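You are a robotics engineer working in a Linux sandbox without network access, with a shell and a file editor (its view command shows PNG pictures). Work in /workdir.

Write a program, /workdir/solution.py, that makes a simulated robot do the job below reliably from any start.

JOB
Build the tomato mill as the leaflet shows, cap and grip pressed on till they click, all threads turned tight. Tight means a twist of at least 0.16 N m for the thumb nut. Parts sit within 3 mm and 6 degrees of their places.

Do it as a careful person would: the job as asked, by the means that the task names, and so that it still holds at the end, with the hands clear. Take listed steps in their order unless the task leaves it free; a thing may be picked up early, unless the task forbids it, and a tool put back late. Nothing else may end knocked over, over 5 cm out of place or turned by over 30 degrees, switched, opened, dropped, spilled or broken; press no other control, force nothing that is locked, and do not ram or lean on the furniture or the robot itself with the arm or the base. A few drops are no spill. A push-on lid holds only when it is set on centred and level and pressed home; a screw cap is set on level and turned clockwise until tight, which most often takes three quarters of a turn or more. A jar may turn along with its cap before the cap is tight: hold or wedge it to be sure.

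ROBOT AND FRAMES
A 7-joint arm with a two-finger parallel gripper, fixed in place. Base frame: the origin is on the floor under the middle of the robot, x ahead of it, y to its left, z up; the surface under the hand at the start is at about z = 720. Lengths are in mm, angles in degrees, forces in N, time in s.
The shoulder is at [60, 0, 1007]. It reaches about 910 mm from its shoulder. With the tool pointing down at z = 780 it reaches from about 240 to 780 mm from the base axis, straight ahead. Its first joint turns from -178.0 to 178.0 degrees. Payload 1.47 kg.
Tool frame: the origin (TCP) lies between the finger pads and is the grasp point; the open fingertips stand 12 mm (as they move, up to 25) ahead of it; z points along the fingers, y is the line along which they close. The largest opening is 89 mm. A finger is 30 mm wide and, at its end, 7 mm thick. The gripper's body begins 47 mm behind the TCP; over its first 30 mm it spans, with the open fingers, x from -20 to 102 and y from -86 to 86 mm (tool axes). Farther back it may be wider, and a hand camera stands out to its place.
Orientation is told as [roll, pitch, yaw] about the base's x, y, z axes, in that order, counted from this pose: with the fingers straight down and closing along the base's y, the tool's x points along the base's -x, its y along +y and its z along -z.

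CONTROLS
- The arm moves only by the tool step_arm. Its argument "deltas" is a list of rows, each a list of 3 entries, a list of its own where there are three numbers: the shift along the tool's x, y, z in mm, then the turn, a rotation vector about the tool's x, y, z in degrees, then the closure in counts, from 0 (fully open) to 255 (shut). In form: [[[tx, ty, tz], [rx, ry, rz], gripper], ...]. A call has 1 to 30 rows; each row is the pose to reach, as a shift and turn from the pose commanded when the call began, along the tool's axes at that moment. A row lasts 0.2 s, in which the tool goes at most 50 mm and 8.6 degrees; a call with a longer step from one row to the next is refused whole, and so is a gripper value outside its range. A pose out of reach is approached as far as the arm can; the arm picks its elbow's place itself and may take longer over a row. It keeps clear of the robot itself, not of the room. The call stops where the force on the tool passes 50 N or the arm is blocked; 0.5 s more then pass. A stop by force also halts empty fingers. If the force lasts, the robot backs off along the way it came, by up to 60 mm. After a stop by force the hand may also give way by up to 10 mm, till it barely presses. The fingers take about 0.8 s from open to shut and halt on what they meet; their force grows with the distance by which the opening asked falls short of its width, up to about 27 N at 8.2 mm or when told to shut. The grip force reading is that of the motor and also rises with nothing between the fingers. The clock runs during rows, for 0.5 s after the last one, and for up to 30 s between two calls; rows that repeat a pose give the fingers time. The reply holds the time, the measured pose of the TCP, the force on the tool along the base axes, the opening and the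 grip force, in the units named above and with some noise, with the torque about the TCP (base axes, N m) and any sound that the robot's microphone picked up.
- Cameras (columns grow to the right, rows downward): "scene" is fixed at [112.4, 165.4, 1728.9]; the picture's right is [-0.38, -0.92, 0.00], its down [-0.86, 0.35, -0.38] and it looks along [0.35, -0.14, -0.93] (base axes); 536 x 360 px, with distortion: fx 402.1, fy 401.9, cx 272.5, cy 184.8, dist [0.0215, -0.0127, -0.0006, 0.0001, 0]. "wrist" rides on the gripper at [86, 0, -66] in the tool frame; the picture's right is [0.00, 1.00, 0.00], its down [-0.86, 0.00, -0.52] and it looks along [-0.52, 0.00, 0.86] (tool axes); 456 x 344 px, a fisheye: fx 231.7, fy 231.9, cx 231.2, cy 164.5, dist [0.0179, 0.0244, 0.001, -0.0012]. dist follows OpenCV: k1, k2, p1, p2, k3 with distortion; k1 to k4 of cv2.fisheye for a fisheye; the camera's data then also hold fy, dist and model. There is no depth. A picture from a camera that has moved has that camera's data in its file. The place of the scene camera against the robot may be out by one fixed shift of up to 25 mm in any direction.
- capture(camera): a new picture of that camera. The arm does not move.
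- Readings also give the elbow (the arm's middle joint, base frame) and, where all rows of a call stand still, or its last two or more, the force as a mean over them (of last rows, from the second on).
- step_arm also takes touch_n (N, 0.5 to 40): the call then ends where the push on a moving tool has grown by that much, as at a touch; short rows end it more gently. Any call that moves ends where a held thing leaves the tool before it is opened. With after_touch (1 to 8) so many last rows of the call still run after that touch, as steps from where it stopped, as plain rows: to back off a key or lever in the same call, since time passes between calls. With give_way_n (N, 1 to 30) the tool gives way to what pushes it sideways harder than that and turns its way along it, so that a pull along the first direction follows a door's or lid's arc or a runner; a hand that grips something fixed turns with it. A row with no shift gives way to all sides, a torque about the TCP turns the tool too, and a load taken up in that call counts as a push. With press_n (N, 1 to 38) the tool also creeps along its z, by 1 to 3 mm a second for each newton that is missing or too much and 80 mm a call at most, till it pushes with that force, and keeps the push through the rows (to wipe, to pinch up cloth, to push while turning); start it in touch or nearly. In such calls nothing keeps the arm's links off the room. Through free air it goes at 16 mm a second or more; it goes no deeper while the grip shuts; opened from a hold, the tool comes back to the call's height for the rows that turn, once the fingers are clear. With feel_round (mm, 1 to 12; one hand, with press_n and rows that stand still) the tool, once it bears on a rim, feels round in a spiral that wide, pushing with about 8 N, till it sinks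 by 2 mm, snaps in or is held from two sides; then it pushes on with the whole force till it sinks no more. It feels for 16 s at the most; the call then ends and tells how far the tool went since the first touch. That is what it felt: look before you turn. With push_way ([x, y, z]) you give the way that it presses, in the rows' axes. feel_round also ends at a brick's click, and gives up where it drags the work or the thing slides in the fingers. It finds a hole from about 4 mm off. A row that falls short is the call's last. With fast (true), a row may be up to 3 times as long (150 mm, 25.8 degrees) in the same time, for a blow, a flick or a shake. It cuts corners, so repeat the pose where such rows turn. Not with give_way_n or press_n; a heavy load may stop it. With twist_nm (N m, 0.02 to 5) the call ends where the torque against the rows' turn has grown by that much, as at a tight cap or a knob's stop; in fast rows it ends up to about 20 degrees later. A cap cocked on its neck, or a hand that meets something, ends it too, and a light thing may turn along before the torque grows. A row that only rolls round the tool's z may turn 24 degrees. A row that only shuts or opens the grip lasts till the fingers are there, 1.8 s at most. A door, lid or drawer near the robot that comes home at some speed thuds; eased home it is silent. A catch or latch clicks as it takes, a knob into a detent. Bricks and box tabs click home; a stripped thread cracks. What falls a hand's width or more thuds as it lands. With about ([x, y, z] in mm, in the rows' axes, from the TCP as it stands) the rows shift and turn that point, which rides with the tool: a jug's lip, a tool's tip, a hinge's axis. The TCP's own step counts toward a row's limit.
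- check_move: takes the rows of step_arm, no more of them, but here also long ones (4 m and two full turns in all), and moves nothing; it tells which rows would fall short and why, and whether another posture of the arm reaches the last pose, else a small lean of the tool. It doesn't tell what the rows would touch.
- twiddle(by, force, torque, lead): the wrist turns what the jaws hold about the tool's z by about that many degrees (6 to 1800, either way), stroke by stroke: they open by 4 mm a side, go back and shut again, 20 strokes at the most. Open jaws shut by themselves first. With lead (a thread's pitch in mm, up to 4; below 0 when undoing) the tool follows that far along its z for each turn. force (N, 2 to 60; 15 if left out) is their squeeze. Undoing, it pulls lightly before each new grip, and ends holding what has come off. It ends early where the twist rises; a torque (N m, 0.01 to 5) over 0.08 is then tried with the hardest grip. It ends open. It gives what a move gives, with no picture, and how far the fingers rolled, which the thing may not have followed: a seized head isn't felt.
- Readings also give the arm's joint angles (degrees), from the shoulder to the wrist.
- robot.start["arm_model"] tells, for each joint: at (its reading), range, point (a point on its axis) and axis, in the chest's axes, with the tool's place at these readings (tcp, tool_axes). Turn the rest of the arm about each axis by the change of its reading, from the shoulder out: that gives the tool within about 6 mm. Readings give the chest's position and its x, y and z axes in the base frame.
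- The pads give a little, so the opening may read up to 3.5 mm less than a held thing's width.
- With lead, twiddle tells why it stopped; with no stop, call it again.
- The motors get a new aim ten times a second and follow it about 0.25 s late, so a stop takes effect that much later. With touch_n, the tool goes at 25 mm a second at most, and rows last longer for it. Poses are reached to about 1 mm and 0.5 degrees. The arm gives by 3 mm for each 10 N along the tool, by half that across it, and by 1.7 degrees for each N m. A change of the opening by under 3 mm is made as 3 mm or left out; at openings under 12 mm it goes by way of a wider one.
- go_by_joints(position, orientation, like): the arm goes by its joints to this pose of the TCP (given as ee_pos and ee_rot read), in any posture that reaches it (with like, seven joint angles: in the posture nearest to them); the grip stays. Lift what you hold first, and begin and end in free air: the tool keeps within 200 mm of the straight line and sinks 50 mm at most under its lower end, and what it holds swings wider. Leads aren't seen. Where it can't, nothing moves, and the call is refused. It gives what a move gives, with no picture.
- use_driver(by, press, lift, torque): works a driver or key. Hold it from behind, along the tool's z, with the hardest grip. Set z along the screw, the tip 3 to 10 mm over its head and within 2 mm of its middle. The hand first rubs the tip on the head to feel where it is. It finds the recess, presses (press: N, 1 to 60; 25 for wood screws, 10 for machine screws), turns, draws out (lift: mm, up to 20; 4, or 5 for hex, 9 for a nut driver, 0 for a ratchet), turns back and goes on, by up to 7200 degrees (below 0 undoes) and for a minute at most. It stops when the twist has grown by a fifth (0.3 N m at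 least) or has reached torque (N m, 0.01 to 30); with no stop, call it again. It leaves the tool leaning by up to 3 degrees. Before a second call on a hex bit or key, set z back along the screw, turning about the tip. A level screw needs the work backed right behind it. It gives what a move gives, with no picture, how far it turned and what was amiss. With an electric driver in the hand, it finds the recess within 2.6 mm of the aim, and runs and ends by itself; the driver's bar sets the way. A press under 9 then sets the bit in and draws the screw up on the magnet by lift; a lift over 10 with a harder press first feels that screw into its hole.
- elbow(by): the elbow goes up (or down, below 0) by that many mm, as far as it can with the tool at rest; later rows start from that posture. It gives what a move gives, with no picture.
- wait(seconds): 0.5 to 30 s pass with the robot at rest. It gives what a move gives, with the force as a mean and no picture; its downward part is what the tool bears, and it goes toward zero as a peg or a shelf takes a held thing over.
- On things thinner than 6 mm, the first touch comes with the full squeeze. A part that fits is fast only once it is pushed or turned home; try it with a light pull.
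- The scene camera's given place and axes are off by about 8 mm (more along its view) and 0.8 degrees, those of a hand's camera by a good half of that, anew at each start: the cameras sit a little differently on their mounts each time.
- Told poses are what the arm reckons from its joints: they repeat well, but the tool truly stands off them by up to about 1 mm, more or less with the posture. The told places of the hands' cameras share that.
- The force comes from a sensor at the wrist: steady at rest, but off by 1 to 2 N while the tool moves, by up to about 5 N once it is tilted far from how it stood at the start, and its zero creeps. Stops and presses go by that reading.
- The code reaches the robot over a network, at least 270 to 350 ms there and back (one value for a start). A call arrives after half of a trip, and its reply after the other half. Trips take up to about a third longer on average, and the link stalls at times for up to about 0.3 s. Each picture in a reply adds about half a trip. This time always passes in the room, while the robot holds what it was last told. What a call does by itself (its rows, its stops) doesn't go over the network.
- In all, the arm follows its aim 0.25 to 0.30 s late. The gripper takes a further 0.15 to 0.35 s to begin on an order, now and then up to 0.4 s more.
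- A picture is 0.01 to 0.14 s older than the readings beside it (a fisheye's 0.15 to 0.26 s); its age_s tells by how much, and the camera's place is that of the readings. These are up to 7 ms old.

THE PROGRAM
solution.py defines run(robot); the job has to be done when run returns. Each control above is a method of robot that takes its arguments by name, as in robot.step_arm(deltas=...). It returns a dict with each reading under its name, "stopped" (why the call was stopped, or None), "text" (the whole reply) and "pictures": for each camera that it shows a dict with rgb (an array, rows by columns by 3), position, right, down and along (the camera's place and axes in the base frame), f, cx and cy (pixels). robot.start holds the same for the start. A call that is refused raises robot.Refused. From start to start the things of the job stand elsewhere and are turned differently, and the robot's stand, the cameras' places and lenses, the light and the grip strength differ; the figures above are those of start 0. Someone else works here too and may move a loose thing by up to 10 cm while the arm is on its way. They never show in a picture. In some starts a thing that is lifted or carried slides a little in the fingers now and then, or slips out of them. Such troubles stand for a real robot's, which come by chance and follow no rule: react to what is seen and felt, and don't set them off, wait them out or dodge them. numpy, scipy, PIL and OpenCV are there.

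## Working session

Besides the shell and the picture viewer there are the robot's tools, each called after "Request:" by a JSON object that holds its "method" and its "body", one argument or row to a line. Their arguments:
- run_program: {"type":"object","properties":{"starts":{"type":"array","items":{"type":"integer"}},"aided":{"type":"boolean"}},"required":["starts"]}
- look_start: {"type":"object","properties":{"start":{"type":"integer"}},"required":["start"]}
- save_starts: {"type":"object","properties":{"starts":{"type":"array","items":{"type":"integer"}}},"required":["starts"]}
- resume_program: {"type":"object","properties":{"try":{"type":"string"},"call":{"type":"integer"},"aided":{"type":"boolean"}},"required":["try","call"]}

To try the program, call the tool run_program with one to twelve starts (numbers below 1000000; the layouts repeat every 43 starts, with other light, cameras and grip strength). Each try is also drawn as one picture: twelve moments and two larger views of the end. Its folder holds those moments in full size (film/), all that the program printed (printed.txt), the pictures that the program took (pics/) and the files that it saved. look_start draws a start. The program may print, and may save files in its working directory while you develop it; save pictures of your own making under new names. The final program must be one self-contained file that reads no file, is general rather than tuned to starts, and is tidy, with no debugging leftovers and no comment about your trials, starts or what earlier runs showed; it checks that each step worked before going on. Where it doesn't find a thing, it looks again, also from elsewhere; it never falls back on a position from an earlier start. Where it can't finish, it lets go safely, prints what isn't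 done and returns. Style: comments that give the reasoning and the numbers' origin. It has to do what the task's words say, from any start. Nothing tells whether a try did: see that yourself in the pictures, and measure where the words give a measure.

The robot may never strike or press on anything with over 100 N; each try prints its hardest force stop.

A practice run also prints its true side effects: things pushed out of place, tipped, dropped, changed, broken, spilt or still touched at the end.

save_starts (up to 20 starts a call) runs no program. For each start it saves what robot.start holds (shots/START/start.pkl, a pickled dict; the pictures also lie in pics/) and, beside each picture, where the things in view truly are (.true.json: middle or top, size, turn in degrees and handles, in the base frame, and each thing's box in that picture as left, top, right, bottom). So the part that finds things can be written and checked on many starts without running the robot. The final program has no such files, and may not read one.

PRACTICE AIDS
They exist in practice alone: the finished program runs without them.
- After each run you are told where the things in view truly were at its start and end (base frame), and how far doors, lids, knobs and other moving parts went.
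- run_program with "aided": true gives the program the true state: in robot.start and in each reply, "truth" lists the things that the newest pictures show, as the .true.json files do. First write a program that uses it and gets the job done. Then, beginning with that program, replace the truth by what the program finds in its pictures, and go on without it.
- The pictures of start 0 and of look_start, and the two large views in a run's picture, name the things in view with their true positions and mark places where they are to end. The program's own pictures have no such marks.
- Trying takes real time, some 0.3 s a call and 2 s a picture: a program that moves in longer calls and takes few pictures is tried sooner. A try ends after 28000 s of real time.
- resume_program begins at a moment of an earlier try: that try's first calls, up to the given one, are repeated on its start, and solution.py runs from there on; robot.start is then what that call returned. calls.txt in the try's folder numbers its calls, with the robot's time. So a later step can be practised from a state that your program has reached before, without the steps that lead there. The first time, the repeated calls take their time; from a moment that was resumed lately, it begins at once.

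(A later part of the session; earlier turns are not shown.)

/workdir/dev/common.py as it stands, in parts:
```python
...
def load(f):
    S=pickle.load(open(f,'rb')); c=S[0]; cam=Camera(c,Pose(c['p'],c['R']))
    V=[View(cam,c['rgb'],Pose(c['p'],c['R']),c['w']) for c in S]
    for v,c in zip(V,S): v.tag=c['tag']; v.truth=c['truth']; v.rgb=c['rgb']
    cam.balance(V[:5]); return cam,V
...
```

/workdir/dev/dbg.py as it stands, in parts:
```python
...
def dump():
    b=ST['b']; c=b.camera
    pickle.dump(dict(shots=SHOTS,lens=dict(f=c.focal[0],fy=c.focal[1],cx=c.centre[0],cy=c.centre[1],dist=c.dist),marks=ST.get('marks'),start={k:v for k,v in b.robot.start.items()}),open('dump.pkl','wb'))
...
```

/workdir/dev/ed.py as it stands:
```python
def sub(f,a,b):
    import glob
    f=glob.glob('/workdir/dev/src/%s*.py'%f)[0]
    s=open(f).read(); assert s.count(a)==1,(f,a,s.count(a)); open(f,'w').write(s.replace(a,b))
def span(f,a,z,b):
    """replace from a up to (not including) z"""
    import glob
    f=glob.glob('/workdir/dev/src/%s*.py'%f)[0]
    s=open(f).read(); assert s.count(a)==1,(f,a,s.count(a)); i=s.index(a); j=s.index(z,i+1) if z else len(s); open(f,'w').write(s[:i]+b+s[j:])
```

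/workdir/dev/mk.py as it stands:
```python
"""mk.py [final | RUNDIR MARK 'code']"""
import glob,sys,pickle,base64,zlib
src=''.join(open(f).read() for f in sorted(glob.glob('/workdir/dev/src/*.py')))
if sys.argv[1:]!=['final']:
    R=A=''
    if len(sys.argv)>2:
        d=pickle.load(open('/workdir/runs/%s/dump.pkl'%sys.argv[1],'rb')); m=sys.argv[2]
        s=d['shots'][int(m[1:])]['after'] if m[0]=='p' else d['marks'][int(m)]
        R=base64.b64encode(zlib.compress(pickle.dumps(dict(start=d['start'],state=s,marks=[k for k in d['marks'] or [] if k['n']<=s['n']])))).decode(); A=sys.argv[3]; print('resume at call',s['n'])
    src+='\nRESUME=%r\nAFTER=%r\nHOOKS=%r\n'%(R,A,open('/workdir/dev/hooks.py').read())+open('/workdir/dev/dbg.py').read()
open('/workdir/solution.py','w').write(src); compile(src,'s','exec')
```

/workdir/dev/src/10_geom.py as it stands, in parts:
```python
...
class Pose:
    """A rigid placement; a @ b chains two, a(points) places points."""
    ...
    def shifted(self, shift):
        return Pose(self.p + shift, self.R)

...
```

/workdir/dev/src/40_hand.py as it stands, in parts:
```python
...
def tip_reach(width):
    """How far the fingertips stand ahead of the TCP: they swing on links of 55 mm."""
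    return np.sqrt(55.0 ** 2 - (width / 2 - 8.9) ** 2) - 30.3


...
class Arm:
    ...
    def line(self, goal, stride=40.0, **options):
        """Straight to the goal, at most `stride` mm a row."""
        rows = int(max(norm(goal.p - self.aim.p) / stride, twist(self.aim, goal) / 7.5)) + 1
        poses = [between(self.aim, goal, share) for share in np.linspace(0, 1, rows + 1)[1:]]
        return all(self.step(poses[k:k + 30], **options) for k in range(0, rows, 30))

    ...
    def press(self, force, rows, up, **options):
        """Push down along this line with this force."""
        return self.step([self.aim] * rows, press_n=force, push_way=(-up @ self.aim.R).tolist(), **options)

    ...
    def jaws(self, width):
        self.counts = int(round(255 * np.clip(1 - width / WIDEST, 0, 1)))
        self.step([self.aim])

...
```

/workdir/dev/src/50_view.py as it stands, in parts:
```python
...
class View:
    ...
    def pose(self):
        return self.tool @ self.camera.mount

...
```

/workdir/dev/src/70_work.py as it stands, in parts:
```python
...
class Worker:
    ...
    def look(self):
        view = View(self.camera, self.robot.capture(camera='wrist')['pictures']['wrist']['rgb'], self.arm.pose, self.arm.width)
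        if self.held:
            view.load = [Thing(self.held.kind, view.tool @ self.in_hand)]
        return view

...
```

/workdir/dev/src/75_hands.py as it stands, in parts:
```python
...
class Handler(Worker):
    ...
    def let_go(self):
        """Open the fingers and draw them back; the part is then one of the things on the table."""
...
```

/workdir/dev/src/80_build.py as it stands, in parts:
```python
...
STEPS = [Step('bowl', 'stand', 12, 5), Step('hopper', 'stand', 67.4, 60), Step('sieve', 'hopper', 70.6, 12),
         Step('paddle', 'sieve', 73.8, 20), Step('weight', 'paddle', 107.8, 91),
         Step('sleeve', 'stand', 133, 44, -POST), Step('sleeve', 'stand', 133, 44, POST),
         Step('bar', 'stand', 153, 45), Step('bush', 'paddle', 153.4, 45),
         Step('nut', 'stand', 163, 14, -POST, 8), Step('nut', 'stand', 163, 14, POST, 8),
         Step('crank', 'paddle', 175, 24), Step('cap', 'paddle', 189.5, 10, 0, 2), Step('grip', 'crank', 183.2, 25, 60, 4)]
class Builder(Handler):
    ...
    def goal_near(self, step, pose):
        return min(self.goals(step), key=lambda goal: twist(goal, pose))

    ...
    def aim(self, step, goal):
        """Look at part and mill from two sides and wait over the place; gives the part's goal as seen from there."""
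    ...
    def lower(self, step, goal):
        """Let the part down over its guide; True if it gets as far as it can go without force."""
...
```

```bash
cd /workdir/runs; awk '/=== crank/,0' 015_start2/log.txt | grep -v 'go_b\|picture' | cut -c1-230 | sed -n '12,100p'
```

```text
  #358 1150s step3  p [448.9 -100.4 920.8] F [0.5 0.4 -0.6] T [-0.07 0.09 -0.02] w 18.4  
see_in_hand d [-0.00 0.23 -0.25] rot [-0.0 -0.0 0.0] sc 0.79 cap [465.2 88.4 955.2] tilt 0.2 yaw -103.7 err [0.2 0.4 0.2] true tilt 0 yaw -25 (0.4s)
see_mill d [0.08 0.12 0.01] sc 0.75 stand [464.6 87.5 807.7] tilt 0.1 yaw 66.3 err [0.6 -0.5 -0.3] true tilt 0 yaw -114 (0.8s)
see_in_hand d [-0.00 0.08 -0.07] rot [-0.0 -0.0 0.0] sc 0.79 cap [465.1 88.2 954.9] tilt 0.2 yaw -173.6 err [0.1 0.2 -0.1] true tilt 0 yaw -25 (0.4s)
see_mill d [0.12 -0.11 -0.06] sc 0.65 stand [464.8 87.4 807.7] tilt 0.1 yaw 66.3 err [0.8 -0.6 -0.3] true tilt 0 yaw -114 (1.1s)
see_guide sc 0.63 paddle [464.9 87.9 855.5] tilt 0.1 yaw -115.1 err [0.9 -0.1 -0.5] true tilt 0 yaw -114 (0.1s)
  #363 1160s step1  p [464.6 88.4 952.7] F [-0.1 0.2 -0.7] T [-0.04 0.00 -0.01] w 18.4  
  #364 1163s step12 {'touch_n': 6, 'give_way_n': 1.5} p [464.8 88.2 939.3] F [-0.2 0.6 0.2] T [-0.12 0.07 0.00] w 18.4 STOP stopped in row 12: touch 
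   sunk to 2.3
lower cap True left [0.3 -0.0 2.3] (0.0s)
  #365 1166s step8 {'press_n': 12} p [466.3 87.7 938.1] F [-2.7 -2.0 12.7] T [-0.16 0.16 0.00] w 18.4  heard: snap
  #366 1168s step10 {'press_n': 1.5} p [464.9 87.8 938.3] F [0.2 -0.4 2.1] T [-0.10 0.01 -0.01] w 18.4  
  #367 1170s step1  p [464.9 88.0 937.0] F [0.5 0.3 -0.7] T [-0.05 0.09 -0.01] w 27.6  
  #368 1172s step5  p [465.2 88.1 958.0] F [0.2 0.6 -0.5] T [-0.10 0.05 -0.01] w 27.6  
  #369 1173s step1  p [465.2 88.3 987.4] F [0.0 0.3 -0.3] T [-0.06 0.02 0.00] w 27.6  
  #370 1175s step1  p [465.2 88.6 987.2] F [0.4 0.4 -0.6] T [-0.06 0.08 -0.01] w 88.8  
see_mill d [-0.35 -0.15 0.03] sc 0.69 stand [464.4 87.3 807.7] tilt 0.1 yaw 66.2 err [0.4 -0.7 -0.3] true tilt 0 yaw -114 (1.1s)
inspect True off [-0.3 -0.1 0.0] sc 0.67 cap [464.1 87.7 916.9] tilt 0.0 yaw -173.8 err [0.1 -0.3 -1.1] true tilt 0 yaw -95 (1.5s)
do === cap call 374 mark 13 t 1181 (10.5s)
  #376 1186s step2  p [366.4 -106.8 812.3] F [0.5 0.5 -0.6] T [-0.07 0.09 -0.01] w 88.8  
locate grip [366.6 -106.7 740.5] tilt 89.3 yaw -14.8 err [-0.4 0.3 -0.5] true tilt 89 yaw 67 sc [0.61 0.53] (3.5s)
plan NONE (0.6s)
plan lean 60 cost 5.4 tool [19.6 0.0 26.9] open 37 goal [423.9 -173.2 730.0] tilt 0 (1.0s)
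  #380 1197s step1  p [366.7 -106.4 811.9] F [0.4 0.2 -0.5] T [-0.04 0.07 -0.01] w 36.8  
  #383 1201s step1  p [386.3 -116.2 787.4] F [0.5 0.9 -0.1] T [-0.13 0.08 0.06] w 36.8  
  #384 1204s step13 {'touch_n': 5} p [373.3 -110.0 761.0] F [0.2 1.0 -0.7] T [-0.12 0.08 0.08] w 36.8  
  #385 1206s step1  p [373.3 -110.0 760.9] F [0.3 0.9 -0.8] T [-0.11 0.10 0.07] w 22.0  
  #386 1208s step5  p [373.2 -110.1 805.7] F [0.6 0.9 -0.8] T [-0.11 0.14 0.08] w 22.0  
see_in_hand d [0.23 0.21 -0.14] rot [-0.0 0.0 -0.0] sc 0.76 grip [424.0 -173.1 776.8] tilt 0.2 yaw -79.9 err [-0.0 -0.1 -0.2] true tilt 0 yaw -99 (0.5s)
  #390 1216s step1  p [427.4 -193.2 771.1] F [-0.1 1.4 -0.4] T [-0.06 0.05 0.02] w 22.0  
  #391 1220s step14 {'touch_n': 3} p [426.9 -192.8 756.9] F [0.3 1.3 0.4] T [-0.06 0.09 0.07] w 22.0 STOP stopped in row 14: touch 
  #392 1221s step1  p [426.9 -192.8 756.9] F [0.3 1.2 0.1] T [-0.09 0.08 0.07] w 31.2  
  #393 1223s step5  p [429.8 -210.1 766.5] F [0.1 1.6 -0.2] T [-0.09 0.07 0.04] w 31.2  
  #394 1224s step1  p [434.6 -235.2 781.3] F [0.8 1.7 -0.4] T [-0.07 0.13 0.13] w 31.2  
locate grip [423.6 -173.6 748.6] tilt 0.0 yaw 76.7 err [-0.4 -0.6 -0.4] true tilt 0 yaw -99 sc [0.28 0.27] (3.9s)
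plan lean 0 cost 0.6 tool [0.0 0.0 32.2] open 37 goal [439.7 32.9 900.3] tilt 3 (1.5s)
  #400 1239s step1  p [423.2 -173.4 821.4] F [0.4 0.8 -0.3] T [-0.12 0.07 -0.01] w 37.2  
  #403 1243s step1  p [423.7 -173.7 792.7] F [0.7 0.8 -0.6] T [-0.13 0.11 -0.01] w 37.2  
  #404 1247s step13 {'touch_n': 5} p [423.8 -173.3 762.3] F [0.1 1.1 -0.7] T [-0.16 0.03 -0.01] w 37.2  
  #405 1248s step1  p [423.7 -173.3 762.2] F [0.1 1.0 -0.6] T [-0.15 0.03 -0.01] w 21.2  
  #406 1250s step5  p [423.8 -173.0 807.3] F [0.1 1.2 -0.4] T [-0.18 0.02 -0.01] w 21.2  
see_in_hand d [-0.00 0.25 0.11] rot [0.0 0.0 0.0] sc 0.76 grip [438.4 32.6 973.0] tilt 3.6 yaw 115.9 err [-0.6 -0.4 1.0] true tilt 4 yaw -138 (0.4s)
see_mill d [-0.01 0.18 0.03] sc 0.71 stand [464.4 87.5 807.7] tilt 0.1 yaw 66.2 err [0.4 -0.5 -0.3] true tilt 0 yaw -114 (0.8s)
see_in_hand d [-0.00 -0.06 0.02] rot [0.0 0.0 0.0] sc 0.78 grip [438.4 28.8 972.3] tilt 3.4 yaw -174.5 err [0.4 -0.2 0.3] true tilt 3 yaw -68 (0.4s)
see_mill d [0.30 -0.02 -0.03] sc 0.70 stand [464.7 87.4 807.7] tilt 0.1 yaw 66.2 err [0.7 -0.6 -0.3] true tilt 0 yaw -114 (1.0s)
see_guide sc 0.57 crank [452.8 61.0 911.2] tilt 2.3 yaw -114.0 err [0.8 0.0 0.2] true tilt 3 yaw -114 (0.1s)
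  #411 1260s step1  p [438.8 31.2 963.7] F [0.3 1.2 -0.4] T [-0.17 0.06 -0.01] w 21.2  
  #412 1266s step21 {'touch_n': 6, 'give_way_n': 1.5} p [440.2 31.3 935.1] F [0.2 0.4 1.7] T [-0.12 0.12 -0.02] w 21.2 STOP stopped in row 21: touch 
   sunk to 1.3
lower grip True left [0.6 -0.7 1.3] (0.0s)
  #413 1268s step8 {'press_n': 12} p [442.4 31.2 932.2] F [-1.2 -0.7 11.0] T [0.22 0.01 -0.04] w 21.6  heard: pop
  #414 1270s step8 {'press_n': 18} p [442.4 30.6 930.0] F [-2.9 -2.7 17.1] T [0.37 0.04 -0.01] w 21.6  
  #415 1273s step8 {'press_n': 24} p [444.3 30.5 924.6] F [-4.2 -3.8 23.8] T [0.44 0.08 0.00] w 21.2  
  #416 1276s step8 {'press_n': 30} p [445.0 30.4 924.2] F [-6.7 -4.1 29.5] T [0.46 0.16 0.00] w 21.2  
  #417 1278s step8 {'press_n': 36} p [445.4 30.4 924.2] F [-8.7 -4.8 36.4] T [0.41 0.27 0.00] w 21.2  
  #418 1281s step10 {'press_n': 1.5} p [440.3 31.9 927.4] F [0.0 0.6 1.3] T [-0.15 0.04 -0.03] w 21.2  
  #419 1283s step1  p [440.5 31.6 927.1] F [0.1 -0.2 1.5] T [-0.11 -0.01 -0.04] w 30.4  
  #420 1284s step5  p [440.1 30.5 946.7] F [0.1 0.9 -0.9] T [-0.13 0.03 -0.03] w 30.4  
  #421 1286s step1  p [439.5 29.6 976.7] F [0.4 0.8 -0.2] T [-0.11 0.07 -0.02] w 30.4  
  #422 1287s step1  p [439.6 29.8 976.6] F [0.4 0.8 -0.5] T [-0.12 0.07 -0.02] w 88.4  
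see_mill d [-0.08 0.05 0.03] sc 0.66 stand [464.6 87.5 807.7] tilt 0.1 yaw 66.2 err [0.6 -0.5 -0.3] true tilt 0 yaw -114 (1.2s)
see_guide sc 0.56 crank [454.0 60.3 911.2] tilt 2.5 yaw -111.0 err [1.0 0.3 0.2] true tilt 5 yaw -112 (0.1s)
inspect True off [-1.9 1.2 1.5] sc 0.52 grip [440.8 32.1 921.8] tilt 2.5 yaw -171.0 err [-0.2 -0.9 -0.2] true tilt 5 yaw -67 (1.7s)
plan lean 0 cost 0.6 tool [0.0 0.0 32.2] open 37 goal [441.2 32.9 902.9] tilt 2 (1.6s)
  #427 1299s step1  p [439.8 32.6 992.3] F [0.6 0.7 -0.5] T [-0.11 0.10 -0.02] w 37.6  
  #429 1302s step1  p [439.7 31.0 964.4] F [0.1 0.5 -0.9] T [-0.08 0.02 -0.03] w 37.6  
  #430 1305s step13 {'touch_n': 5} p [440.6 31.2 934.6] F [0.1 0.7 -0.3] T [-0.11 0.03 -0.02] w 37.6  
  #431 1307s step1  p [440.6 31.3 934.9] F [0.4 0.9 0.2] T [-0.09 0.03 -0.02] w 21.6  
  #432 1309s step8 {'press_n': 12} p [442.7 31.0 931.4] F [-1.6 -1.7 11.4] T [0.23 -0.05 0.02] w 21.6  
  #433 1312s step8 {'press_n': 18} p [443.8 30.3 929.8] F [-2.8 -4.5 17.3] T [0.28 -0.15 -0.02] w 21.6  
  #434 1314s step8 {'press_n': 24} p [445.6 30.0 924.2] F [-3.5 -5.4 22.8] T [0.40 -0.19 -0.03] w 21.2  heard: snap
  #435 1317s step10 {'press_n': 1.5} p [441.6 31.5 927.4] F [2.0 -0.1 2.5] T [-0.08 -0.08 -0.08] w 21.2  
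  #436 1318s step2 {'touch_n': 8} p [438.9 33.5 927.5] F [1.7 -0.4 2.3] T [-0.08 -0.04 -0.06] w 21.2  
  #437 1320s step1  p [437.7 33.4 926.6] F [-0.4 0.1 2.6] T [-0.03 0.09 0.01] w 30.4  
  #438 1322s step5  p [437.6 32.3 946.7] F [0.5 0.9 -0.7] T [-0.13 0.08 -0.03] w 30.4  
  #439 1323s step1  p [437.4 31.3 976.5] F [0.5 1.0 -0.9] T [-0.14 0.08 -0.04] w 30.4  
  #440 1324s step1  p [437.5 31.5 976.3] F [0.7 0.6 -0.9] T [-0.09 0.10 -0.03] w 88.8  
see_mill d [-0.08 0.12 -0.01] sc 0.80 stand [464.5 87.6 807.7] tilt 0.1 yaw 66.2 err [0.5 -0.4 -0.3] true tilt 0 yaw -114 (1.0s)
see_guide sc 0.57 crank [451.5 61.4 911.1] tilt 2.6 yaw -116.1 err [-0.5 0.4 0.1] true tilt 4 yaw -117 (0.1s)
inspect True off [0.6 0.9 0.2] sc 0.51 grip [438.3 34.1 920.4] tilt 2.6 yaw 138.9 err [0.3 -0.9 -0.6] true tilt 4 yaw -77 (1.5s)
do === grip call 444 mark 14 t 1330 (20.5s)
```

```bash
cd /workdir/runs; awk '/=== cap/,0' 015_start0/log.txt | grep -v 'go_b\|picture' | cut -c1-230 | sed -n '1,200p' | grep -v 'step1  \|step[2-9]  ' | head -75
```

```text
do === cap call 399 mark 13 t 1230 (10.4s)
locate grip [377.2 -206.6 741.9] tilt 89.7 yaw 101.4 err [0.2 0.4 0.9] true tilt 90 yaw -166 sc [0.58 0.48] (3.7s)
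plan NONE (0.4s)
plan lean -45 cost 5.0 tool [-21.3 0.0 35.3] open 37 goal [379.2 -246.2 730.0] tilt 0 (0.5s)
  #410 1258s step12 {'touch_n': 5} p [373.3 -191.0 762.5] F [-0.4 -0.4 0.5] T [0.08 0.01 0.05] w 36.8  
see_in_hand d [-0.37 0.59 -0.37] rot [0.0 -0.0 -0.0] sc 0.75 grip [379.4 -246.3 777.1] tilt 0.1 yaw 40.0 err [0.4 0.7 1.1] true tilt 0 yaw -169 (0.5s)
  #420 1277s step14 {'touch_n': 3} p [363.4 -260.1 765.0] F [-0.2 -0.9 0.5] T [0.04 0.03 0.02] w 21.6 STOP stopped in row 14: touch 
locate grip [379.6 -247.0 749.6] tilt 0.0 yaw -175.4 err [0.6 0.0 0.6] true tilt 0 yaw -170 sc [0.23 0.23] (3.9s)
plan lean 0 cost 0.6 tool [0.0 0.0 32.2] open 37 goal [475.3 59.7 901.9] tilt 3 (1.5s)
  #432 1302s step12 {'touch_n': 5} p [379.9 -247.2 762.0] F [-0.5 -0.5 0.6] T [0.04 -0.04 -0.01] w 36.8  
see_in_hand d [-0.02 0.55 -1.25] rot [-0.0 0.0 0.0] sc 0.72 grip [476.1 58.7 974.5] tilt 3.0 yaw 126.3 err [0.1 -0.3 1.5] true tilt 3 yaw -179 (0.4s)
see_mill d [-0.19 -0.27 0.01] sc 0.63 stand [475.8 0.6 808.3] tilt 0.1 yaw 92.3 err [-0.2 -0.4 0.3] true tilt 0 yaw -88 (0.5s)
see_in_hand d [-0.01 -0.02 -0.03] rot [-0.0 -0.0 0.0] sc 0.71 grip [475.2 63.0 973.8] tilt 2.7 yaw -163.7 err [0.2 -0.0 1.8] true tilt 2 yaw -109 (0.4s)
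see_mill d [-0.01 -0.15 0.03] sc 0.71 stand [475.8 0.4 808.3] tilt 0.1 yaw 92.3 err [-0.2 -0.6 0.3] true tilt 0 yaw -88 (1.0s)
see_guide sc 0.51 crank [475.9 28.3 912.5] tilt 1.5 yaw 91.2 err [-0.1 -0.7 1.5] true tilt 3 yaw 92 (0.1s)
  #441 1324s step21 {'touch_n': 6, 'give_way_n': 1.5} p [476.3 61.2 935.3] F [-0.9 -0.4 1.4] T [0.07 -0.08 -0.01] w 22.1 STOP stopped in row 21: touch 
   sunk to 1.3
lower grip True left [0.9 0.8 1.3] (0.0s)
  #442 1327s step8 {'press_n': 12} p [478.4 61.5 932.3] F [-1.0 0.6 10.3] T [-0.34 -0.09 0.00] w 22.1  heard: pop
  #443 1330s step8 {'press_n': 18} p [479.3 62.4 925.9] F [-0.3 1.3 15.2] T [-0.45 -0.19 0.01] w 22.4  
  #444 1332s step8 {'press_n': 24} p [480.9 62.9 925.2] F [-1.0 2.6 23.6] T [-0.73 -0.11 0.03] w 22.4  
  #445 1334s step8 {'press_n': 30} p [482.0 63.1 924.2] F [-1.6 2.8 29.7] T [-0.93 0.00 -0.03] w 22.4  
  #446 1337s step8 {'press_n': 36} p [484.0 63.5 923.6] F [-2.1 2.6 35.5] T [-1.16 0.03 0.05] w 22.4  
  #447 1340s step10 {'press_n': 1.5} p [477.3 60.3 928.3] F [0.7 -0.3 2.8] T [0.01 -0.13 0.03] w 21.6  
see_mill d [0.04 0.07 -0.02] sc 0.64 stand [475.8 0.5 808.3] tilt 0.1 yaw 92.2 err [-0.2 -0.5 0.3] true tilt 0 yaw -88 (1.0s)
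see_guide sc 0.41 crank [476.1 28.5 912.6] tilt 1.2 yaw 90.4 err [0.1 -0.5 1.6] true tilt 4 yaw 91 (0.1s)
inspect True off [1.2 -0.2 1.3] sc 0.40 grip [477.1 59.5 923.7] tilt 1.2 yaw -164.6 err [0.1 0.5 1.7] true tilt 4 yaw -103 (1.6s)
plan lean 0 cost 0.6 tool [0.0 0.0 32.2] open 37 goal [477.1 59.1 904.7] tilt 1 (1.7s)
  #459 1365s step12 {'touch_n': 5} p [477.7 59.9 937.2] F [-0.7 -1.0 0.4] T [0.13 -0.08 0.00] w 36.8  
  #461 1369s step8 {'press_n': 12} p [479.5 60.8 935.2] F [-1.0 -0.1 12.1] T [-0.44 -0.04 0.02] w 21.6  
  #462 1371s step8 {'press_n': 18} p [480.3 60.5 928.7] F [-0.3 -0.4 13.9] T [-0.53 -0.05 0.05] w 21.6  
  #463 1374s step8 {'press_n': 24} p [481.4 60.9 925.7] F [-1.5 0.9 23.8] T [-0.92 0.11 0.00] w 21.6  
  #464 1376s step8 {'press_n': 30} p [482.9 61.5 925.1] F [-2.9 1.8 30.0] T [-1.30 0.18 -0.13] w 21.6  
  #465 1378s step8 {'press_n': 36} p [483.5 61.6 924.2] F [-3.9 3.1 35.6] T [-1.40 0.29 -0.19] w 22.4  
  #466 1381s step10 {'press_n': 1.5} p [477.8 59.1 928.4] F [-0.2 -0.6 1.5] T [0.10 -0.05 0.00] w 21.1  
see_mill d [0.02 -0.06 0.02] sc 0.62 stand [475.8 0.4 808.3] tilt 0.1 yaw 92.1 err [-0.2 -0.6 0.3] true tilt 0 yaw -88 (1.3s)
see_guide sc 0.40 crank [477.0 28.4 912.9] tilt 0.7 yaw 88.3 err [0.0 -0.6 1.9] true tilt 4 yaw 89 (0.1s)
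inspect True off [0.3 -0.1 1.0] sc 0.39 grip [478.2 59.4 924.0] tilt 0.7 yaw 178.3 err [0.2 0.4 2.0] true tilt 4 yaw -101 (1.9s)
plan lean 0 cost 0.6 tool [0.0 0.0 32.2] open 37 goal [478.2 59.2 905.0] tilt 1 (1.7s)
  #478 1407s step13 {'touch_n': 5} p [478.1 59.5 937.5] F [-0.4 -0.8 0.6] T [0.10 -0.03 -0.01] w 36.8  
  #480 1410s step8 {'press_n': 12} p [480.2 60.6 935.6] F [-1.1 -0.3 12.3] T [-0.41 -0.07 0.02] w 21.6  
  #481 1413s step8 {'press_n': 18} p [481.2 60.1 930.0] F [-0.8 0.7 14.7] T [-0.60 -0.10 0.05] w 21.6  
  #482 1415s step8 {'press_n': 24} p [482.3 61.0 926.2] F [-2.2 1.4 23.9] T [-0.95 0.02 -0.06] w 21.6  
  #483 1418s step8 {'press_n': 30} p [483.6 61.4 925.6] F [-4.4 1.4 30.1] T [-1.19 0.15 -0.14] w 21.6  
  #484 1420s step8 {'press_n': 36} p [484.5 62.2 924.2] F [-4.4 2.8 36.1] T [-1.37 0.24 -0.17] w 22.4  
  #485 1423s step10 {'press_n': 1.5} p [478.8 59.0 928.9] F [0.1 0.1 2.9] T [-0.03 -0.02 0.00] w 21.1  
see_mill d [0.05 -0.17 -0.01] sc 0.66 stand [475.9 0.2 808.3] tilt 0.1 yaw 92.1 err [-0.1 -0.8 0.3] true tilt 0 yaw -88 (1.2s)
see_guide sc 0.40 crank [477.9 28.2 912.9] tilt 0.8 yaw 86.5 err [-0.1 -0.8 1.9] true tilt 4 yaw 88 (0.1s)
inspect True off [0.6 -0.2 1.0] sc 0.38 grip [480.3 59.1 924.0] tilt 0.8 yaw -168.5 err [0.3 0.1 2.0] true tilt 4 yaw -98 (1.7s)
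plan lean 0 cost 0.6 tool [0.0 0.0 32.2] open 37 goal [480.4 58.8 905.0] tilt 1 (1.6s)
  #497 1448s step12 {'touch_n': 5} p [480.2 59.3 936.8] F [-0.4 -0.3 0.6] T [0.02 -0.02 -0.01] w 37.1  
  #499 1452s step8 {'press_n': 12} p [482.5 60.4 934.4] F [-1.0 0.4 12.2] T [-0.44 -0.03 0.02] w 21.6  
  #500 1454s step8 {'press_n': 18} p [484.0 59.7 928.0] F [-0.1 0.7 14.3] T [-0.54 -0.07 0.06] w 21.6  
  #501 1457s step8 {'press_n': 24} p [485.5 61.0 926.0] F [-0.7 0.6 23.5] T [-0.98 0.12 0.01] w 21.6  
  #502 1459s step8 {'press_n': 30} p [486.5 61.0 925.5] F [-2.7 2.2 29.6] T [-1.18 0.13 -0.10] w 21.6  
  #503 1462s step8 {'press_n': 36} p [487.0 61.9 924.6] F [-3.2 3.0 35.5] T [-1.36 0.27 -0.15] w 22.1  
  #504 1465s step10 {'press_n': 1.5} p [480.8 58.6 929.3] F [-0.3 2.0 2.1] T [0.02 -0.06 -0.01] w 21.1  
see_mill d [0.07 0.16 -0.02] sc 0.64 stand [475.9 0.4 808.3] tilt 0.1 yaw 92.1 err [-0.1 0.4 0.3] true tilt 0 yaw -88 (1.2s)
see_guide sc 0.43 crank [478.9 28.5 912.6] tilt 1.3 yaw 84.7 err [-0.1 -0.5 1.6] true tilt 4 yaw 86 (0.1s)
inspect True off [1.2 -0.2 1.3] sc 0.41 grip [483.0 59.4 923.7] tilt 1.3 yaw -170.3 err [1.0 0.4 1.7] true tilt 4 yaw -93 (1.9s)
plan lean 0 cost 0.6 tool [0.0 0.0 32.2] open 37 goal [483.0 59.0 904.7] tilt 1 (1.8s)
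  #516 1490s step12 {'touch_n': 5} p [483.4 59.9 936.4] F [-0.5 -0.4 0.5] T [0.05 -0.03 -0.01] w 36.8  
  #518 1494s step8 {'press_n': 12} p [484.9 60.0 933.8] F [-1.0 0.3 11.4] T [-0.27 0.00 0.01] w 22.1  
  #519 1496s step8 {'press_n': 18} p [486.5 60.4 927.1] F [-0.1 -0.2 15.2] T [-0.42 -0.02 0.06] w 22.4  
  #520 1499s step8 {'press_n': 24} p [487.7 61.2 925.4] F [-1.1 1.2 24.2] T [-0.78 0.20 -0.01] w 22.4  
  #521 1501s step8 {'press_n': 30} p [488.7 61.6 924.4] F [-1.9 2.3 30.3] T [-1.01 0.27 -0.03] w 22.4  
  #522 1504s step8 {'press_n': 36} p [489.5 61.9 923.6] F [-2.2 3.0 35.4] T [-1.23 0.35 -0.09] w 22.7  
  #523 1507s step10 {'press_n': 1.5} p [483.7 58.8 928.3] F [0.4 -0.1 3.1] T [-0.02 0.01 0.00] w 21.1  
see_mill d [0.06 -0.24 0.00] sc 0.63 stand [476.0 0.2 808.3] tilt 0.1 yaw 92.1 err [-0.0 0.2 0.3] true tilt 0 yaw -88 (1.2s)
see_guide sc 0.43 crank [480.7 28.0 912.9] tilt 0.8 yaw 81.0 err [0.7 -1.0 1.9] true tilt 4 yaw 82 (0.1s)
inspect True off [-1.1 0.1 0.7] sc 0.37 grip [484.5 58.8 923.6] tilt 0.8 yaw -174.0 err [0.5 -0.2 1.6] true tilt 4 yaw -102 (1.9s)
plan lean 0 cost 0.6 tool [0.0 0.0 32.2] open 37 goal [484.5 58.5 904.6] tilt 1 (1.7s)
  #535 1532s step12 {'touch_n': 5} p [484.6 59.0 936.4] F [-0.5 -0.6 0.5] T [0.06 -0.05 -0.01] w 36.8  
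  #537 1536s step8 {'press_n': 12} p [486.4 60.1 934.1] F [-1.2 0.1 10.9] T [-0.45 0.00 -0.02] w 21.6  
  #538 1538s step8 {'press_n': 18} p [488.0 60.2 931.0] F [-0.7 0.8 16.3] T [-0.50 -0.06 0.00] w 22.1  
```

```bash
cd /workdir/dev; cat > t1.py <<'E'
import pickle,sys
d=pickle.load(open('../runs/%s/dump.pkl'%sys.argv[1],'rb')); n0=int(sys.argv[2])
first=True
for s in d['shots']:
    if s['n']>=n0 and s['truth']:
        T={t['name']:t for t in s['truth']}
        if first and 'red cap' in T: print(T['red cap']); first=False
        print(s['n'],' | '.join('%s %s t%s y%s'%(k.split()[1],T[k]['centre'],T[k]['tilt'],T[k]['yaw']) for k in sys.argv[3].split(',') if k in T))
E
python t1.py 015_start2 340 'red cap,mill crank,wooden grip,mill paddle'; python t1.py 015_start0 385 'red cap,mill crank,wooden grip,mill paddle' | head -22; grep -n 'heard' ../runs/01[45]*/log.txt | cut -c1-170
```

```text
{'name': 'red cap', 'centre': [449.0, -100.0, 738.0], 'size': [19.0, 19.0, 16.0], 'yaw': -115.0, 'tilt': 0, 'foot_top_z': [730.0, 746.0]}
341 cap [449.0, -100.0, 738.0] t0 y-115.0 | crank [452.0, 61.0, 911.0] t4 y-114.0 | grip [367.0, -107.0, 741.0] t89 y67.0 | paddle [464.0, 88.0, 856.0] t0 y-114.0
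343 cap [449.0, -100.0, 738.0] t0 y-115.0 | crank [452.0, 61.0, 911.0] t4 y-114.0 | grip [367.0, -107.0, 741.0] t89 y67.0 | paddle [464.0, 88.0, 856.0] t0 y-114.0
346 cap [449.0, -100.0, 738.0] t0 y-115.0 | crank [452.0, 61.0, 911.0] t4 y-114.0 | grip [367.0, -107.0, 741.0] t89 y67.0 | paddle [464.0, 88.0, 856.0] t0 y-114.0
350 cap [449.0, -100.0, 738.0] t0 y-115.0 | crank [452.0, 61.0, 911.0] t4 y-114.0 | grip [367.0, -107.0, 741.0] t89 y67.0 | paddle [464.0, 88.0, 856.0] t0 y-114.0
353 cap [449.0, -100.0, 738.0] t0 y-115.0 | crank [452.0, 61.0, 911.0] t4 y-114.0 | grip [367.0, -107.0, 741.0] t89 y67.0 | paddle [464.0, 88.0, 856.0] t0 y-114.0
360 cap [465.0, 88.0, 955.0] t0 y-25.0 | crank [452.0, 61.0, 911.0] t4 y-114.0 | grip [367.0, -107.0, 741.0] t89 y67.0 | paddle [464.0, 88.0, 856.0] t0 y-114.0
362 cap [464.0, 88.0, 955.0] t0 y-95.0 | crank [452.0, 61.0, 911.0] t4 y-114.0 | grip [367.0, -107.0, 741.0] t89 y67.0 | paddle [464.0, 88.0, 856.0] t0 y-114.0
372 cap [464.0, 88.0, 918.0] t0 y-95.0 | crank [452.0, 61.0, 911.0] t3 y-114.0 | grip [367.0, -107.0, 741.0] t89 y67.0 | paddle [464.0, 88.0, 856.0] t0 y-114.0
374 cap [464.0, 88.0, 918.0] t0 y-95.0 | crank [452.0, 61.0, 911.0] t3 y-114.0 | grip [367.0, -107.0, 741.0] t89 y67.0 | paddle [464.0, 88.0, 856.0] t0 y-114.0
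377 cap [464.0, 88.0, 918.0] t0 y-95.0 | crank [452.0, 61.0, 911.0] t3 y-114.0 | grip [367.0, -107.0, 741.0] t89 y67.0 | paddle [464.0, 88.0, 856.0] t0 y-114.0
379 cap [464.0, 88.0, 918.0] t0 y-95.0 | crank [452.0, 61.0, 911.0] t3 y-114.0 | grip [367.0, -107.0, 741.0] t89 y67.0 | paddle [464.0, 88.0, 856.0] t0 y-114.0
382 cap [464.0, 88.0, 918.0] t0 y-95.0 | crank [452.0, 61.0, 911.0] t3 y-114.0 | grip [367.0, -107.0, 741.0] t89 y67.0 | paddle [464.0, 88.0, 856.0] t0 y-114.0
389 cap [464.0, 88.0, 918.0] t0 y-95.0 | crank [452.0, 61.0, 911.0] t3 y-114.0 | grip [424.0, -173.0, 777.0] t0 y-99.0 | paddle [464.0, 88.0, 856.0] t0 y-114.0
397 cap [464.0, 88.0, 918.0] t0 y-95.0 | crank [452.0, 61.0, 911.0] t3 y-114.0 | grip [424.0, -173.0, 749.0] t0 y-99.0 | paddle [464.0, 88.0, 856.0] t0 y-114.0
399 cap [464.0, 88.0, 918.0] t0 y-95.0 | crank [452.0, 61.0, 911.0] t3 y-114.0 | grip [424.0, -173.0, 749.0] t0 y-99.0 | paddle [464.0, 88.0, 856.0] t0 y-114.0
402 cap [464.0, 88.0, 918.0] t0 y-95.0 | crank [452.0, 61.0, 911.0] t3 y-114.0 | grip [424.0, -173.0, 749.0] t0 y-99.0 | paddle [464.0, 88.0, 856.0] t0 y-114.0
408 cap [464.0, 88.0, 918.0] t0 y-95.0 | crank [452.0, 61.0, 911.0] t3 y-114.0 | grip [439.0, 33.0, 972.0] t4 y-138.0 | paddle [464.0, 88.0, 856.0] t0 y-114.0
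410 cap [464.0, 88.0, 918.0] t0 y-95.0 | crank [452.0, 61.0, 911.0] t3 y-114.0 | grip [438.0, 29.0, 972.0] t3 y-68.0 | paddle [464.0, 88.0, 856.0] t0 y-114.0
424 cap [465.0, 88.0, 919.0] t0 y-88.0 | crank [453.0, 60.0, 911.0] t5 y-112.0 | grip [441.0, 33.0, 922.0] t5 y-67.0 | paddle [465.0, 88.0, 856.0] t0 y-112.0
426 cap [465.0, 88.0, 919.0] t0 y-88.0 | crank [453.0, 60.0, 911.0] t5 y-112.0 | grip [441.0, 33.0, 922.0] t5 y-67.0 | paddle [465.0, 88.0, 856.0] t0 y-112.0
442 cap [465.0, 88.0, 919.0] t0 y-92.0 | crank [452.0, 61.0, 911.0] t4 y-117.0 | grip [438.0, 35.0, 921.0] t4 y-77.0 | paddle [465.0, 88.0, 856.0] t0 y-117.0
444 cap [465.0, 88.0, 919.0] t0 y-92.0 | crank [452.0, 61.0, 911.0] t4 y-117.0 | grip [438.0, 35.0, 921.0] t4 y-77.0 | paddle [465.0, 88.0, 856.0] t0 y-117.0
{'name': 'red cap', 'centre': [477.0, -1.0, 956.0], 'size': [19.0, 19.0, 16.0], 'yaw': 146.0, 'tilt': 0, 'foot_top_z': [948.0, 964.0]}
385 cap [477.0, -1.0, 956.0] t0 y146.0 | crank [476.0, 29.0, 911.0] t4 y92.0 | grip [377.0, -207.0, 741.0] t90 y-166.0 | paddle [477.0, -1.0, 856.0] t0 y92.0
387 cap [477.0, -1.0, 954.0] t0 y-144.0 | crank [476.0, 29.0, 911.0] t4 y92.0 | grip [377.0, -207.0, 741.0] t90 y-166.0 | paddle [477.0, -1.0, 856.0] t0 y92.0
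397 cap [477.0, 0.0, 918.0] t0 y-143.0 | crank [476.0, 29.0, 911.0] t3 y92.0 | grip [377.0, -207.0, 741.0] t90 y-166.0 | paddle [477.0, 0.0, 856.0] t0 y92.0
399 cap [477.0, 0.0, 918.0] t0 y-143.0 | crank [476.0, 29.0, 911.0] t3 y92.0 | grip [377.0, -207.0, 741.0] t90 y-166.0 | paddle [477.0, 0.0, 856.0] t0 y92.0
402 cap [477.0, 0.0, 918.0] t0 y-143.0 | crank [476.0, 29.0, 911.0] t3 y92.0 | grip [377.0, -207.0, 741.0] t90 y-166.0 | paddle [477.0, 0.0, 856.0] t0 y92.0
404 cap [477.0, 0.0, 918.0] t0 y-143.0 | crank [476.0, 29.0, 911.0] t3 y92.0 | grip [377.0, -207.0, 741.0] t90 y-166.0 | paddle [477.0, 0.0, 856.0] t0 y92.0
408 cap [477.0, 0.0, 918.0] t0 y-143.0 | crank [476.0, 29.0, 911.0] t3 y92.0 | grip [377.0, -207.0, 741.0] t90 y-166.0 | paddle [477.0, 0.0, 856.0] t0 y92.0
418 cap [477.0, 0.0, 918.0] t0 y-143.0 | crank [476.0, 29.0, 911.0] t3 y92.0 | grip [379.0, -247.0, 776.0] t0 y-169.0 | paddle [477.0, 0.0, 856.0] t0 y92.0
425 cap [477.0, 0.0, 918.0] t0 y-143.0 | crank [476.0, 29.0, 911.0] t3 y92.0 | grip [379.0, -247.0, 749.0] t0 y-170.0 | paddle [477.0, 0.0, 856.0] t0 y92.0
427 cap [477.0, 0.0, 918.0] t0 y-143.0 | crank [476.0, 29.0, 911.0] t3 y92.0 | grip [379.0, -247.0, 749.0] t0 y-170.0 | paddle [477.0, 0.0, 856.0] t0 y92.0
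430 cap [477.0, 0.0, 918.0] t0 y-143.0 | crank [476.0, 29.0, 911.0] t3 y92.0 | grip [379.0, -247.0, 749.0] t0 y-170.0 | paddle [477.0, 0.0, 856.0] t0 y92.0
437 cap [477.0, 0.0, 918.0] t0 y-143.0 | crank [476.0, 29.0, 911.0] t3 y92.0 | grip [476.0, 59.0, 973.0] t3 y-179.0 | paddle [477.0, 0.0, 856.0] t0 y92.0
439 cap [477.0, 0.0, 918.0] t0 y-143.0 | crank [476.0, 29.0, 911.0] t3 y92.0 | grip [475.0, 63.0, 972.0] t2 y-109.0 | paddle [477.0, 0.0, 856.0] t0 y92.0
453 cap [476.0, 0.0, 919.0] t0 y-144.0 | crank [476.0, 29.0, 911.0] t4 y91.0 | grip [477.0, 59.0, 922.0] t4 y-103.0 | paddle [476.0, -1.0, 856.0] t0 y91.0
455 cap [476.0, 0.0, 919.0] t0 y-144.0 | crank [476.0, 29.0, 911.0] t4 y91.0 | grip [477.0, 59.0, 922.0] t4 y-103.0 | paddle [476.0, -1.0, 856.0] t0 y91.0
472 cap [477.0, 0.0, 919.0] t0 y-146.0 | crank [477.0, 29.0, 911.0] t4 y89.0 | grip [478.0, 59.0, 922.0] t4 y-101.0 | paddle [477.0, -1.0, 856.0] t0 y89.0
474 cap [477.0, 0.0, 919.0] t0 y-146.0 | crank [477.0, 29.0, 911.0] t4 y89.0 | grip [478.0, 59.0, 922.0] t4 y-101.0 | paddle [477.0, -1.0, 856.0] t0 y89.0
491 cap [477.0, -1.0, 919.0] t0 y-148.0 | crank [478.0, 29.0, 911.0] t4 y88.0 | grip [480.0, 59.0, 922.0] t4 y-98.0 | paddle [477.0, -1.0, 856.0] t0 y88.0
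493 cap [477.0, -1.0, 919.0] t0 y-148.0 | crank [478.0, 29.0, 911.0] t4 y88.0 | grip [480.0, 59.0, 922.0] t4 y-98.0 | paddle [477.0, -1.0, 856.0] t0 y88.0
510 cap [477.0, -1.0, 919.0] t0 y-150.0 | crank [479.0, 29.0, 911.0] t4 y86.0 | grip [482.0, 59.0, 922.0] t4 y-93.0 | paddle [477.0, -1.0, 856.0] t0 y86.0
512 cap [477.0, -1.0, 919.0] t0 y-150.0 | crank [479.0, 29.0, 911.0] t4 y86.0 | grip [482.0, 59.0, 922.0] t4 y-93.0 | paddle [477.0, -1.0, 856.0] t0 y86.0
../runs/014_start2/log.txt:576:  #397 1267s step25 {'press_n': 32} p [467.6 89.4 934.5] F [-9.1 -1.2 33.1] T [-0.18 0.35 -0.03] w 18.8  heard: snap
../runs/014_start3/log.txt:596:  #405 1267s step25 {'press_n': 32} p [548.8 43.4 934.1] F [-11.6 0.2 31.7] T [0.11 0.17 0.02] w 18.2  heard: snap
../runs/015_start0/log.txt:562:  #390 1214s step8 {'press_n': 12} p [478.4 0.1 937.9] F [-5.8 0.8 11.2] T [0.07 0.05 -0.01] w 18.4  heard: snap
../runs/015_start0/log.txt:630:  #442 1327s step8 {'press_n': 12} p [478.4 61.5 932.3] F [-1.0 0.6 10.3] T [-0.34 -0.09 0.00] w 22.1  heard: pop
../runs/015_start2/log.txt:531:  #365 1166s step8 {'press_n': 12} p [466.3 87.7 938.1] F [-2.7 -2.0 12.7] T [-0.16 0.16 0.00] w 18.4  heard: snap
../runs/015_start2/log.txt:595:  #413 1268s step8 {'press_n': 12} p [442.4 31.2 932.2] F [-1.2 -0.7 11.0] T [0.22 0.01 -0.04] w 21.6  heard: pop
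../runs/015_start2/log.txt:620:  #434 1314s step8 {'press_n': 24} p [445.6 30.0 924.2] F [-3.5 -5.4 22.8] T [0.40 -0.19 -0.03] w 21.2  heard: snap
```

```bash
cd /workdir/runs; tail -32 015_start1/log.txt | cut -c1-200 | head -14; grep -v '^  #' 015_start4/log.txt | awk '/=== weight/,0' | cut -c1-170 | head -50
```

```text
  REFUSED go_by_joints it found no way there; nothing moved
  #298 902s wait {'seconds': 0.5} p [398.0 90.0 962.1] F [-0.3 -0.2 -0.2] T [0.04 -0.04 -0.01] w 88.4  
  #299 903s step1  p [398.1 90.1 962.1] F [-0.4 -0.2 -0.2] T [0.04 -0.06 -0.01] w 88.4  
  REFUSED go_by_joints it found no way there; nothing moved
  #300 905s wait {'seconds': 0.5} p [398.0 90.0 962.1] F [-0.4 -0.2 -0.2] T [0.04 -0.06 -0.01] w 88.4  
  #301 906s step1  p [398.0 90.0 962.1] F [-0.3 -0.3 -0.1] T [0.05 -0.04 -0.01] w 88.4  
  REFUSED go_by_joints it found no way there; nothing moved
  #302 908s wait {'seconds': 0.5} p [398.0 90.0 962.1] F [-0.2 -0.3 -0.2] T [0.05 -0.03 -0.01] w 88.4  
  #303 909s step1  p [398.1 90.0 962.1] F [-0.3 -0.2 -0.1] T [0.04 -0.04 -0.01] w 88.4  
  REFUSED go_by_joints it found no way there; nothing moved
  #304 911s wait {'seconds': 0.5} p [398.0 90.0 962.1] F [-0.2 -0.1 -0.2] T [0.03 -0.03 -0.01] w 88.4  
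  #305 912s step1  p [398.0 90.0 962.1] F [-0.3 -0.2 -0.3] T [0.04 -0.05 -0.01] w 88.4  
  REFUSED go_by_joints it found no way there; nothing moved
  #306 914s wait {'seconds': 0.5} p [398.1 90.0 962.1] F [-0.3 -0.1 -0.3] T [0.02 -0.05 -0.01] w 88.4  
do === weight call 153 mark 5 t 373 (21.0s)
locate sleeve [345.0 -76.7 729.7] tilt 90.2 yaw 97.9 err [0.0 -0.7 0.7] true tilt 90 yaw 8 sc [0.60 0.61] (3.3s)
plan NONE (0.5s)
plan NONE (0.7s)
plan NONE (0.9s)
plan NONE (1.5s)
plan NONE (1.9s)
locate bar [319.4 -240.4 734.6] tilt 0.0 yaw 89.9 err [-0.6 -0.4 -0.4] true tilt 0 yaw -90 sc [0.82 0.70] (2.9s)
plan lean 0 cost 1.7 tool [0.0 0.0 26.4] open 45 goal [347.5 378.7 730.2] tilt 0 (0.5s)
see_in_hand d [0.01 0.24 -0.49] rot [-0.1 0.1 0.0] sc 0.87 bar [347.7 379.2 763.7] tilt 0.0 yaw -120.0 err [0.7 0.2 0.7] true tilt 0 yaw 60 (0.6s)
locate sleeve [511.7 -76.5 729.8] tilt 87.8 yaw 74.7 err [-1.3 0.5 0.8] true tilt 90 yaw 3 sc [0.72 0.67] (3.5s)
plan NONE (0.5s)
plan NONE (0.7s)
plan NONE (0.9s)
plan NONE (1.6s)
plan NONE (2.1s)
locate grip [439.7 -108.0 741.8] tilt 88.7 yaw -141.3 err [-0.3 -0.0 0.8] true tilt 88 yaw -58 sc [0.51 0.35] (4.4s)
plan lean -45 cost 4.7 tool [-19.6 0.0 33.6] open 37 goal [496.8 302.2 730.0] tilt 0 (0.7s)
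see_in_hand d [0.02 -0.25 0.02] rot [0.0 0.0 -0.0] sc 0.78 grip [497.4 302.5 777.3] tilt 0.2 yaw 159.9 err [0.4 0.5 1.3] true tilt 2 yaw -32 (0.5s)
locate sleeve [511.9 -77.0 729.4] tilt 89.6 yaw 72.0 err [-1.1 0.0 0.4] true tilt 90 yaw 3 sc [0.68 0.75] (3.7s)
plan NONE (0.5s)
plan NONE (0.8s)
plan NONE (1.1s)
plan NONE (1.3s)
plan NONE (1.5s)
TROUBLE no way to take the sleeve
locate sleeve [512.3 -76.9 729.8] tilt 89.2 yaw 72.2 err [-0.7 0.1 0.8] true tilt 90 yaw 3 sc [0.76 0.68] (3.2s)
plan NONE (0.5s)
plan NONE (0.8s)
plan NONE (1.0s)
plan NONE (1.3s)
plan NONE (1.6s)
TROUBLE no way to take the sleeve
locate sleeve [512.1 -76.9 729.8] tilt 89.5 yaw -114.0 err [-0.9 0.1 0.8] true tilt 90 yaw 3 sc [0.67 0.75] (3.0s)
plan NONE (0.5s)
plan NONE (0.7s)
plan NONE (0.9s)
plan NONE (1.3s)
plan NONE (1.6s)
TROUBLE no way to take the sleeve
locate sleeve [512.2 -76.7 729.9] tilt 88.5 yaw -113.8 err [-0.8 0.3 0.9] true tilt 90 yaw 3 sc [0.74 0.67] (3.3s)
plan NONE (0.5s)
plan NONE (0.8s)
plan NONE (0.9s)
plan NONE (1.4s)
plan NONE (1.6s)
TROUBLE no way to take the sleeve
locate sleeve [512.1 -76.9 729.8] tilt 89.1 yaw 66.0 err [-0.9 0.1 0.8] true tilt 90 yaw 3 sc [0.67 0.71] (3.1s)
plan NONE (0.4s)
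plan NONE (0.7s)
```

```bash
cd /workdir/dev
grep '#43[79] picture' ../runs/015_start0/log.txt; cat > ex1.txt <<'E'
step=STEPS[-1]; arm=b.arm
goal=b.goal_near(step,arm.pose@b.in_hand); b.lower(step,goal); b.let_go(); b.look()
arm.jaws(0); up=goal.axis
top=Pose(goal(Z*(38+2+tip_reach(0))),arm.aim.R)
arm.line(top.shifted(up*6),10); arm.line(top.shifted(-up*5),1,touch_n=2)
for f in (3,4,5,6,7,8,10,12,14,16,18,20,23,26,30):
    arm.press(f,8,up)
    if 'snap' in arm.text: break
arm.press(1.5,10,up); arm.line(arm.aim.shifted(Z*50),5); arm.jaws(88); b.look()
E
python mk.py 015_start0 p$(grep '#439 picture' ../runs/015_start0/log.txt | awk '{print $3}') "$(cat ex1.txt)"
```

```text
  #437 picture 111
  #439 picture 112
resume at call 439
```

Request:
{"method": "resume_program", "body": {
  "try": "015_start0",
  "call": 439,
  "aided": true
}}

```text
start 0: the program ran to its end; ended at 1369 s after 24 calls; force stops 0; side effects: none; picture: runs/016_start0/film.png
truly, at the start (base frame, mm): mill stand middle [476.0, 1.0, 808.0], turned -88.0 degrees; catch bowl middle [558.0, 201.0, 755.0], turned 176.0 degrees; red hopper middle [344.0, 305.0, 762.0], turned -165.0 degrees; sieve disc middle [539.0, 367.0, 741.0], turned -90.0 degrees; mill paddle middle [481.0, -390.0, 792.0], turned -3.0 degrees; press weight middle [501.0, -210.0, 738.0], turned 106.0 degrees; orange sleeve middle [428.0, -138.0, 729.0], turned -3.0 degrees; orange sleeve middle [445.0, -310.0, 740.0], turned 53.0 degrees; bridge bar middle [282.0, -265.0, 732.0], turned -99.0 degrees; flanged bush middle [400.0, -367.0, 740.0], turned -22.0 degrees; mill crank middle [568.0, -281.0, 747.0], turned -13.0 degrees; thumb nut middle [605.0, -171.0, 737.0], turned -168.0 degrees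; thumb nut middle [494.0, -295.0, 737.0], turned -64.0 degrees; red cap middle [344.0, -346.0, 738.0], turned 161.0 degrees; wooden grip middle [382.0, -205.0, 741.0], turned 119.0 degrees; mill parts board middle [454.0, -295.0, 733.0], turned -90.0 degrees
truly, at the end (base frame, mm): mill stand middle [476.0, 1.0, 808.0], turned -88.0 degrees; catch bowl middle [475.0, 1.0, 757.0], turned -125.0 degrees; red hopper middle [476.0, 0.0, 820.0], turned -88.0 degrees; sieve disc middle [477.0, -1.0, 802.0], turned -130.0 degrees; mill paddle middle [477.0, -1.0, 856.0], turned 89.0 degrees; press weight middle [476.0, -1.0, 836.0], turned 132.0 degrees; bridge bar middle [476.0, 0.0, 878.0], turned -88.0 degrees; flanged bush middle [476.0, -1.0, 884.0], turned 38.0 degrees; mill crank middle [477.0, 29.0, 911.0], turned 89.0 degrees; thumb nut middle [473.0, 92.0, 890.0], turned 49.0 degrees; thumb nut middle [479.0, -91.0, 890.0], turned 148.0 degrees; red cap middle [476.0, -1.0, 919.0], turned -138.0 degrees; wooden grip middle [477.0, 59.0, 921.0], turned -102.0 degrees; hopper board middle [440.0, 287.0, 725.0], turned -90.0 degrees; mill leaflet middle [790.0, -186.0, 853.0], turned -94.0 degrees
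```

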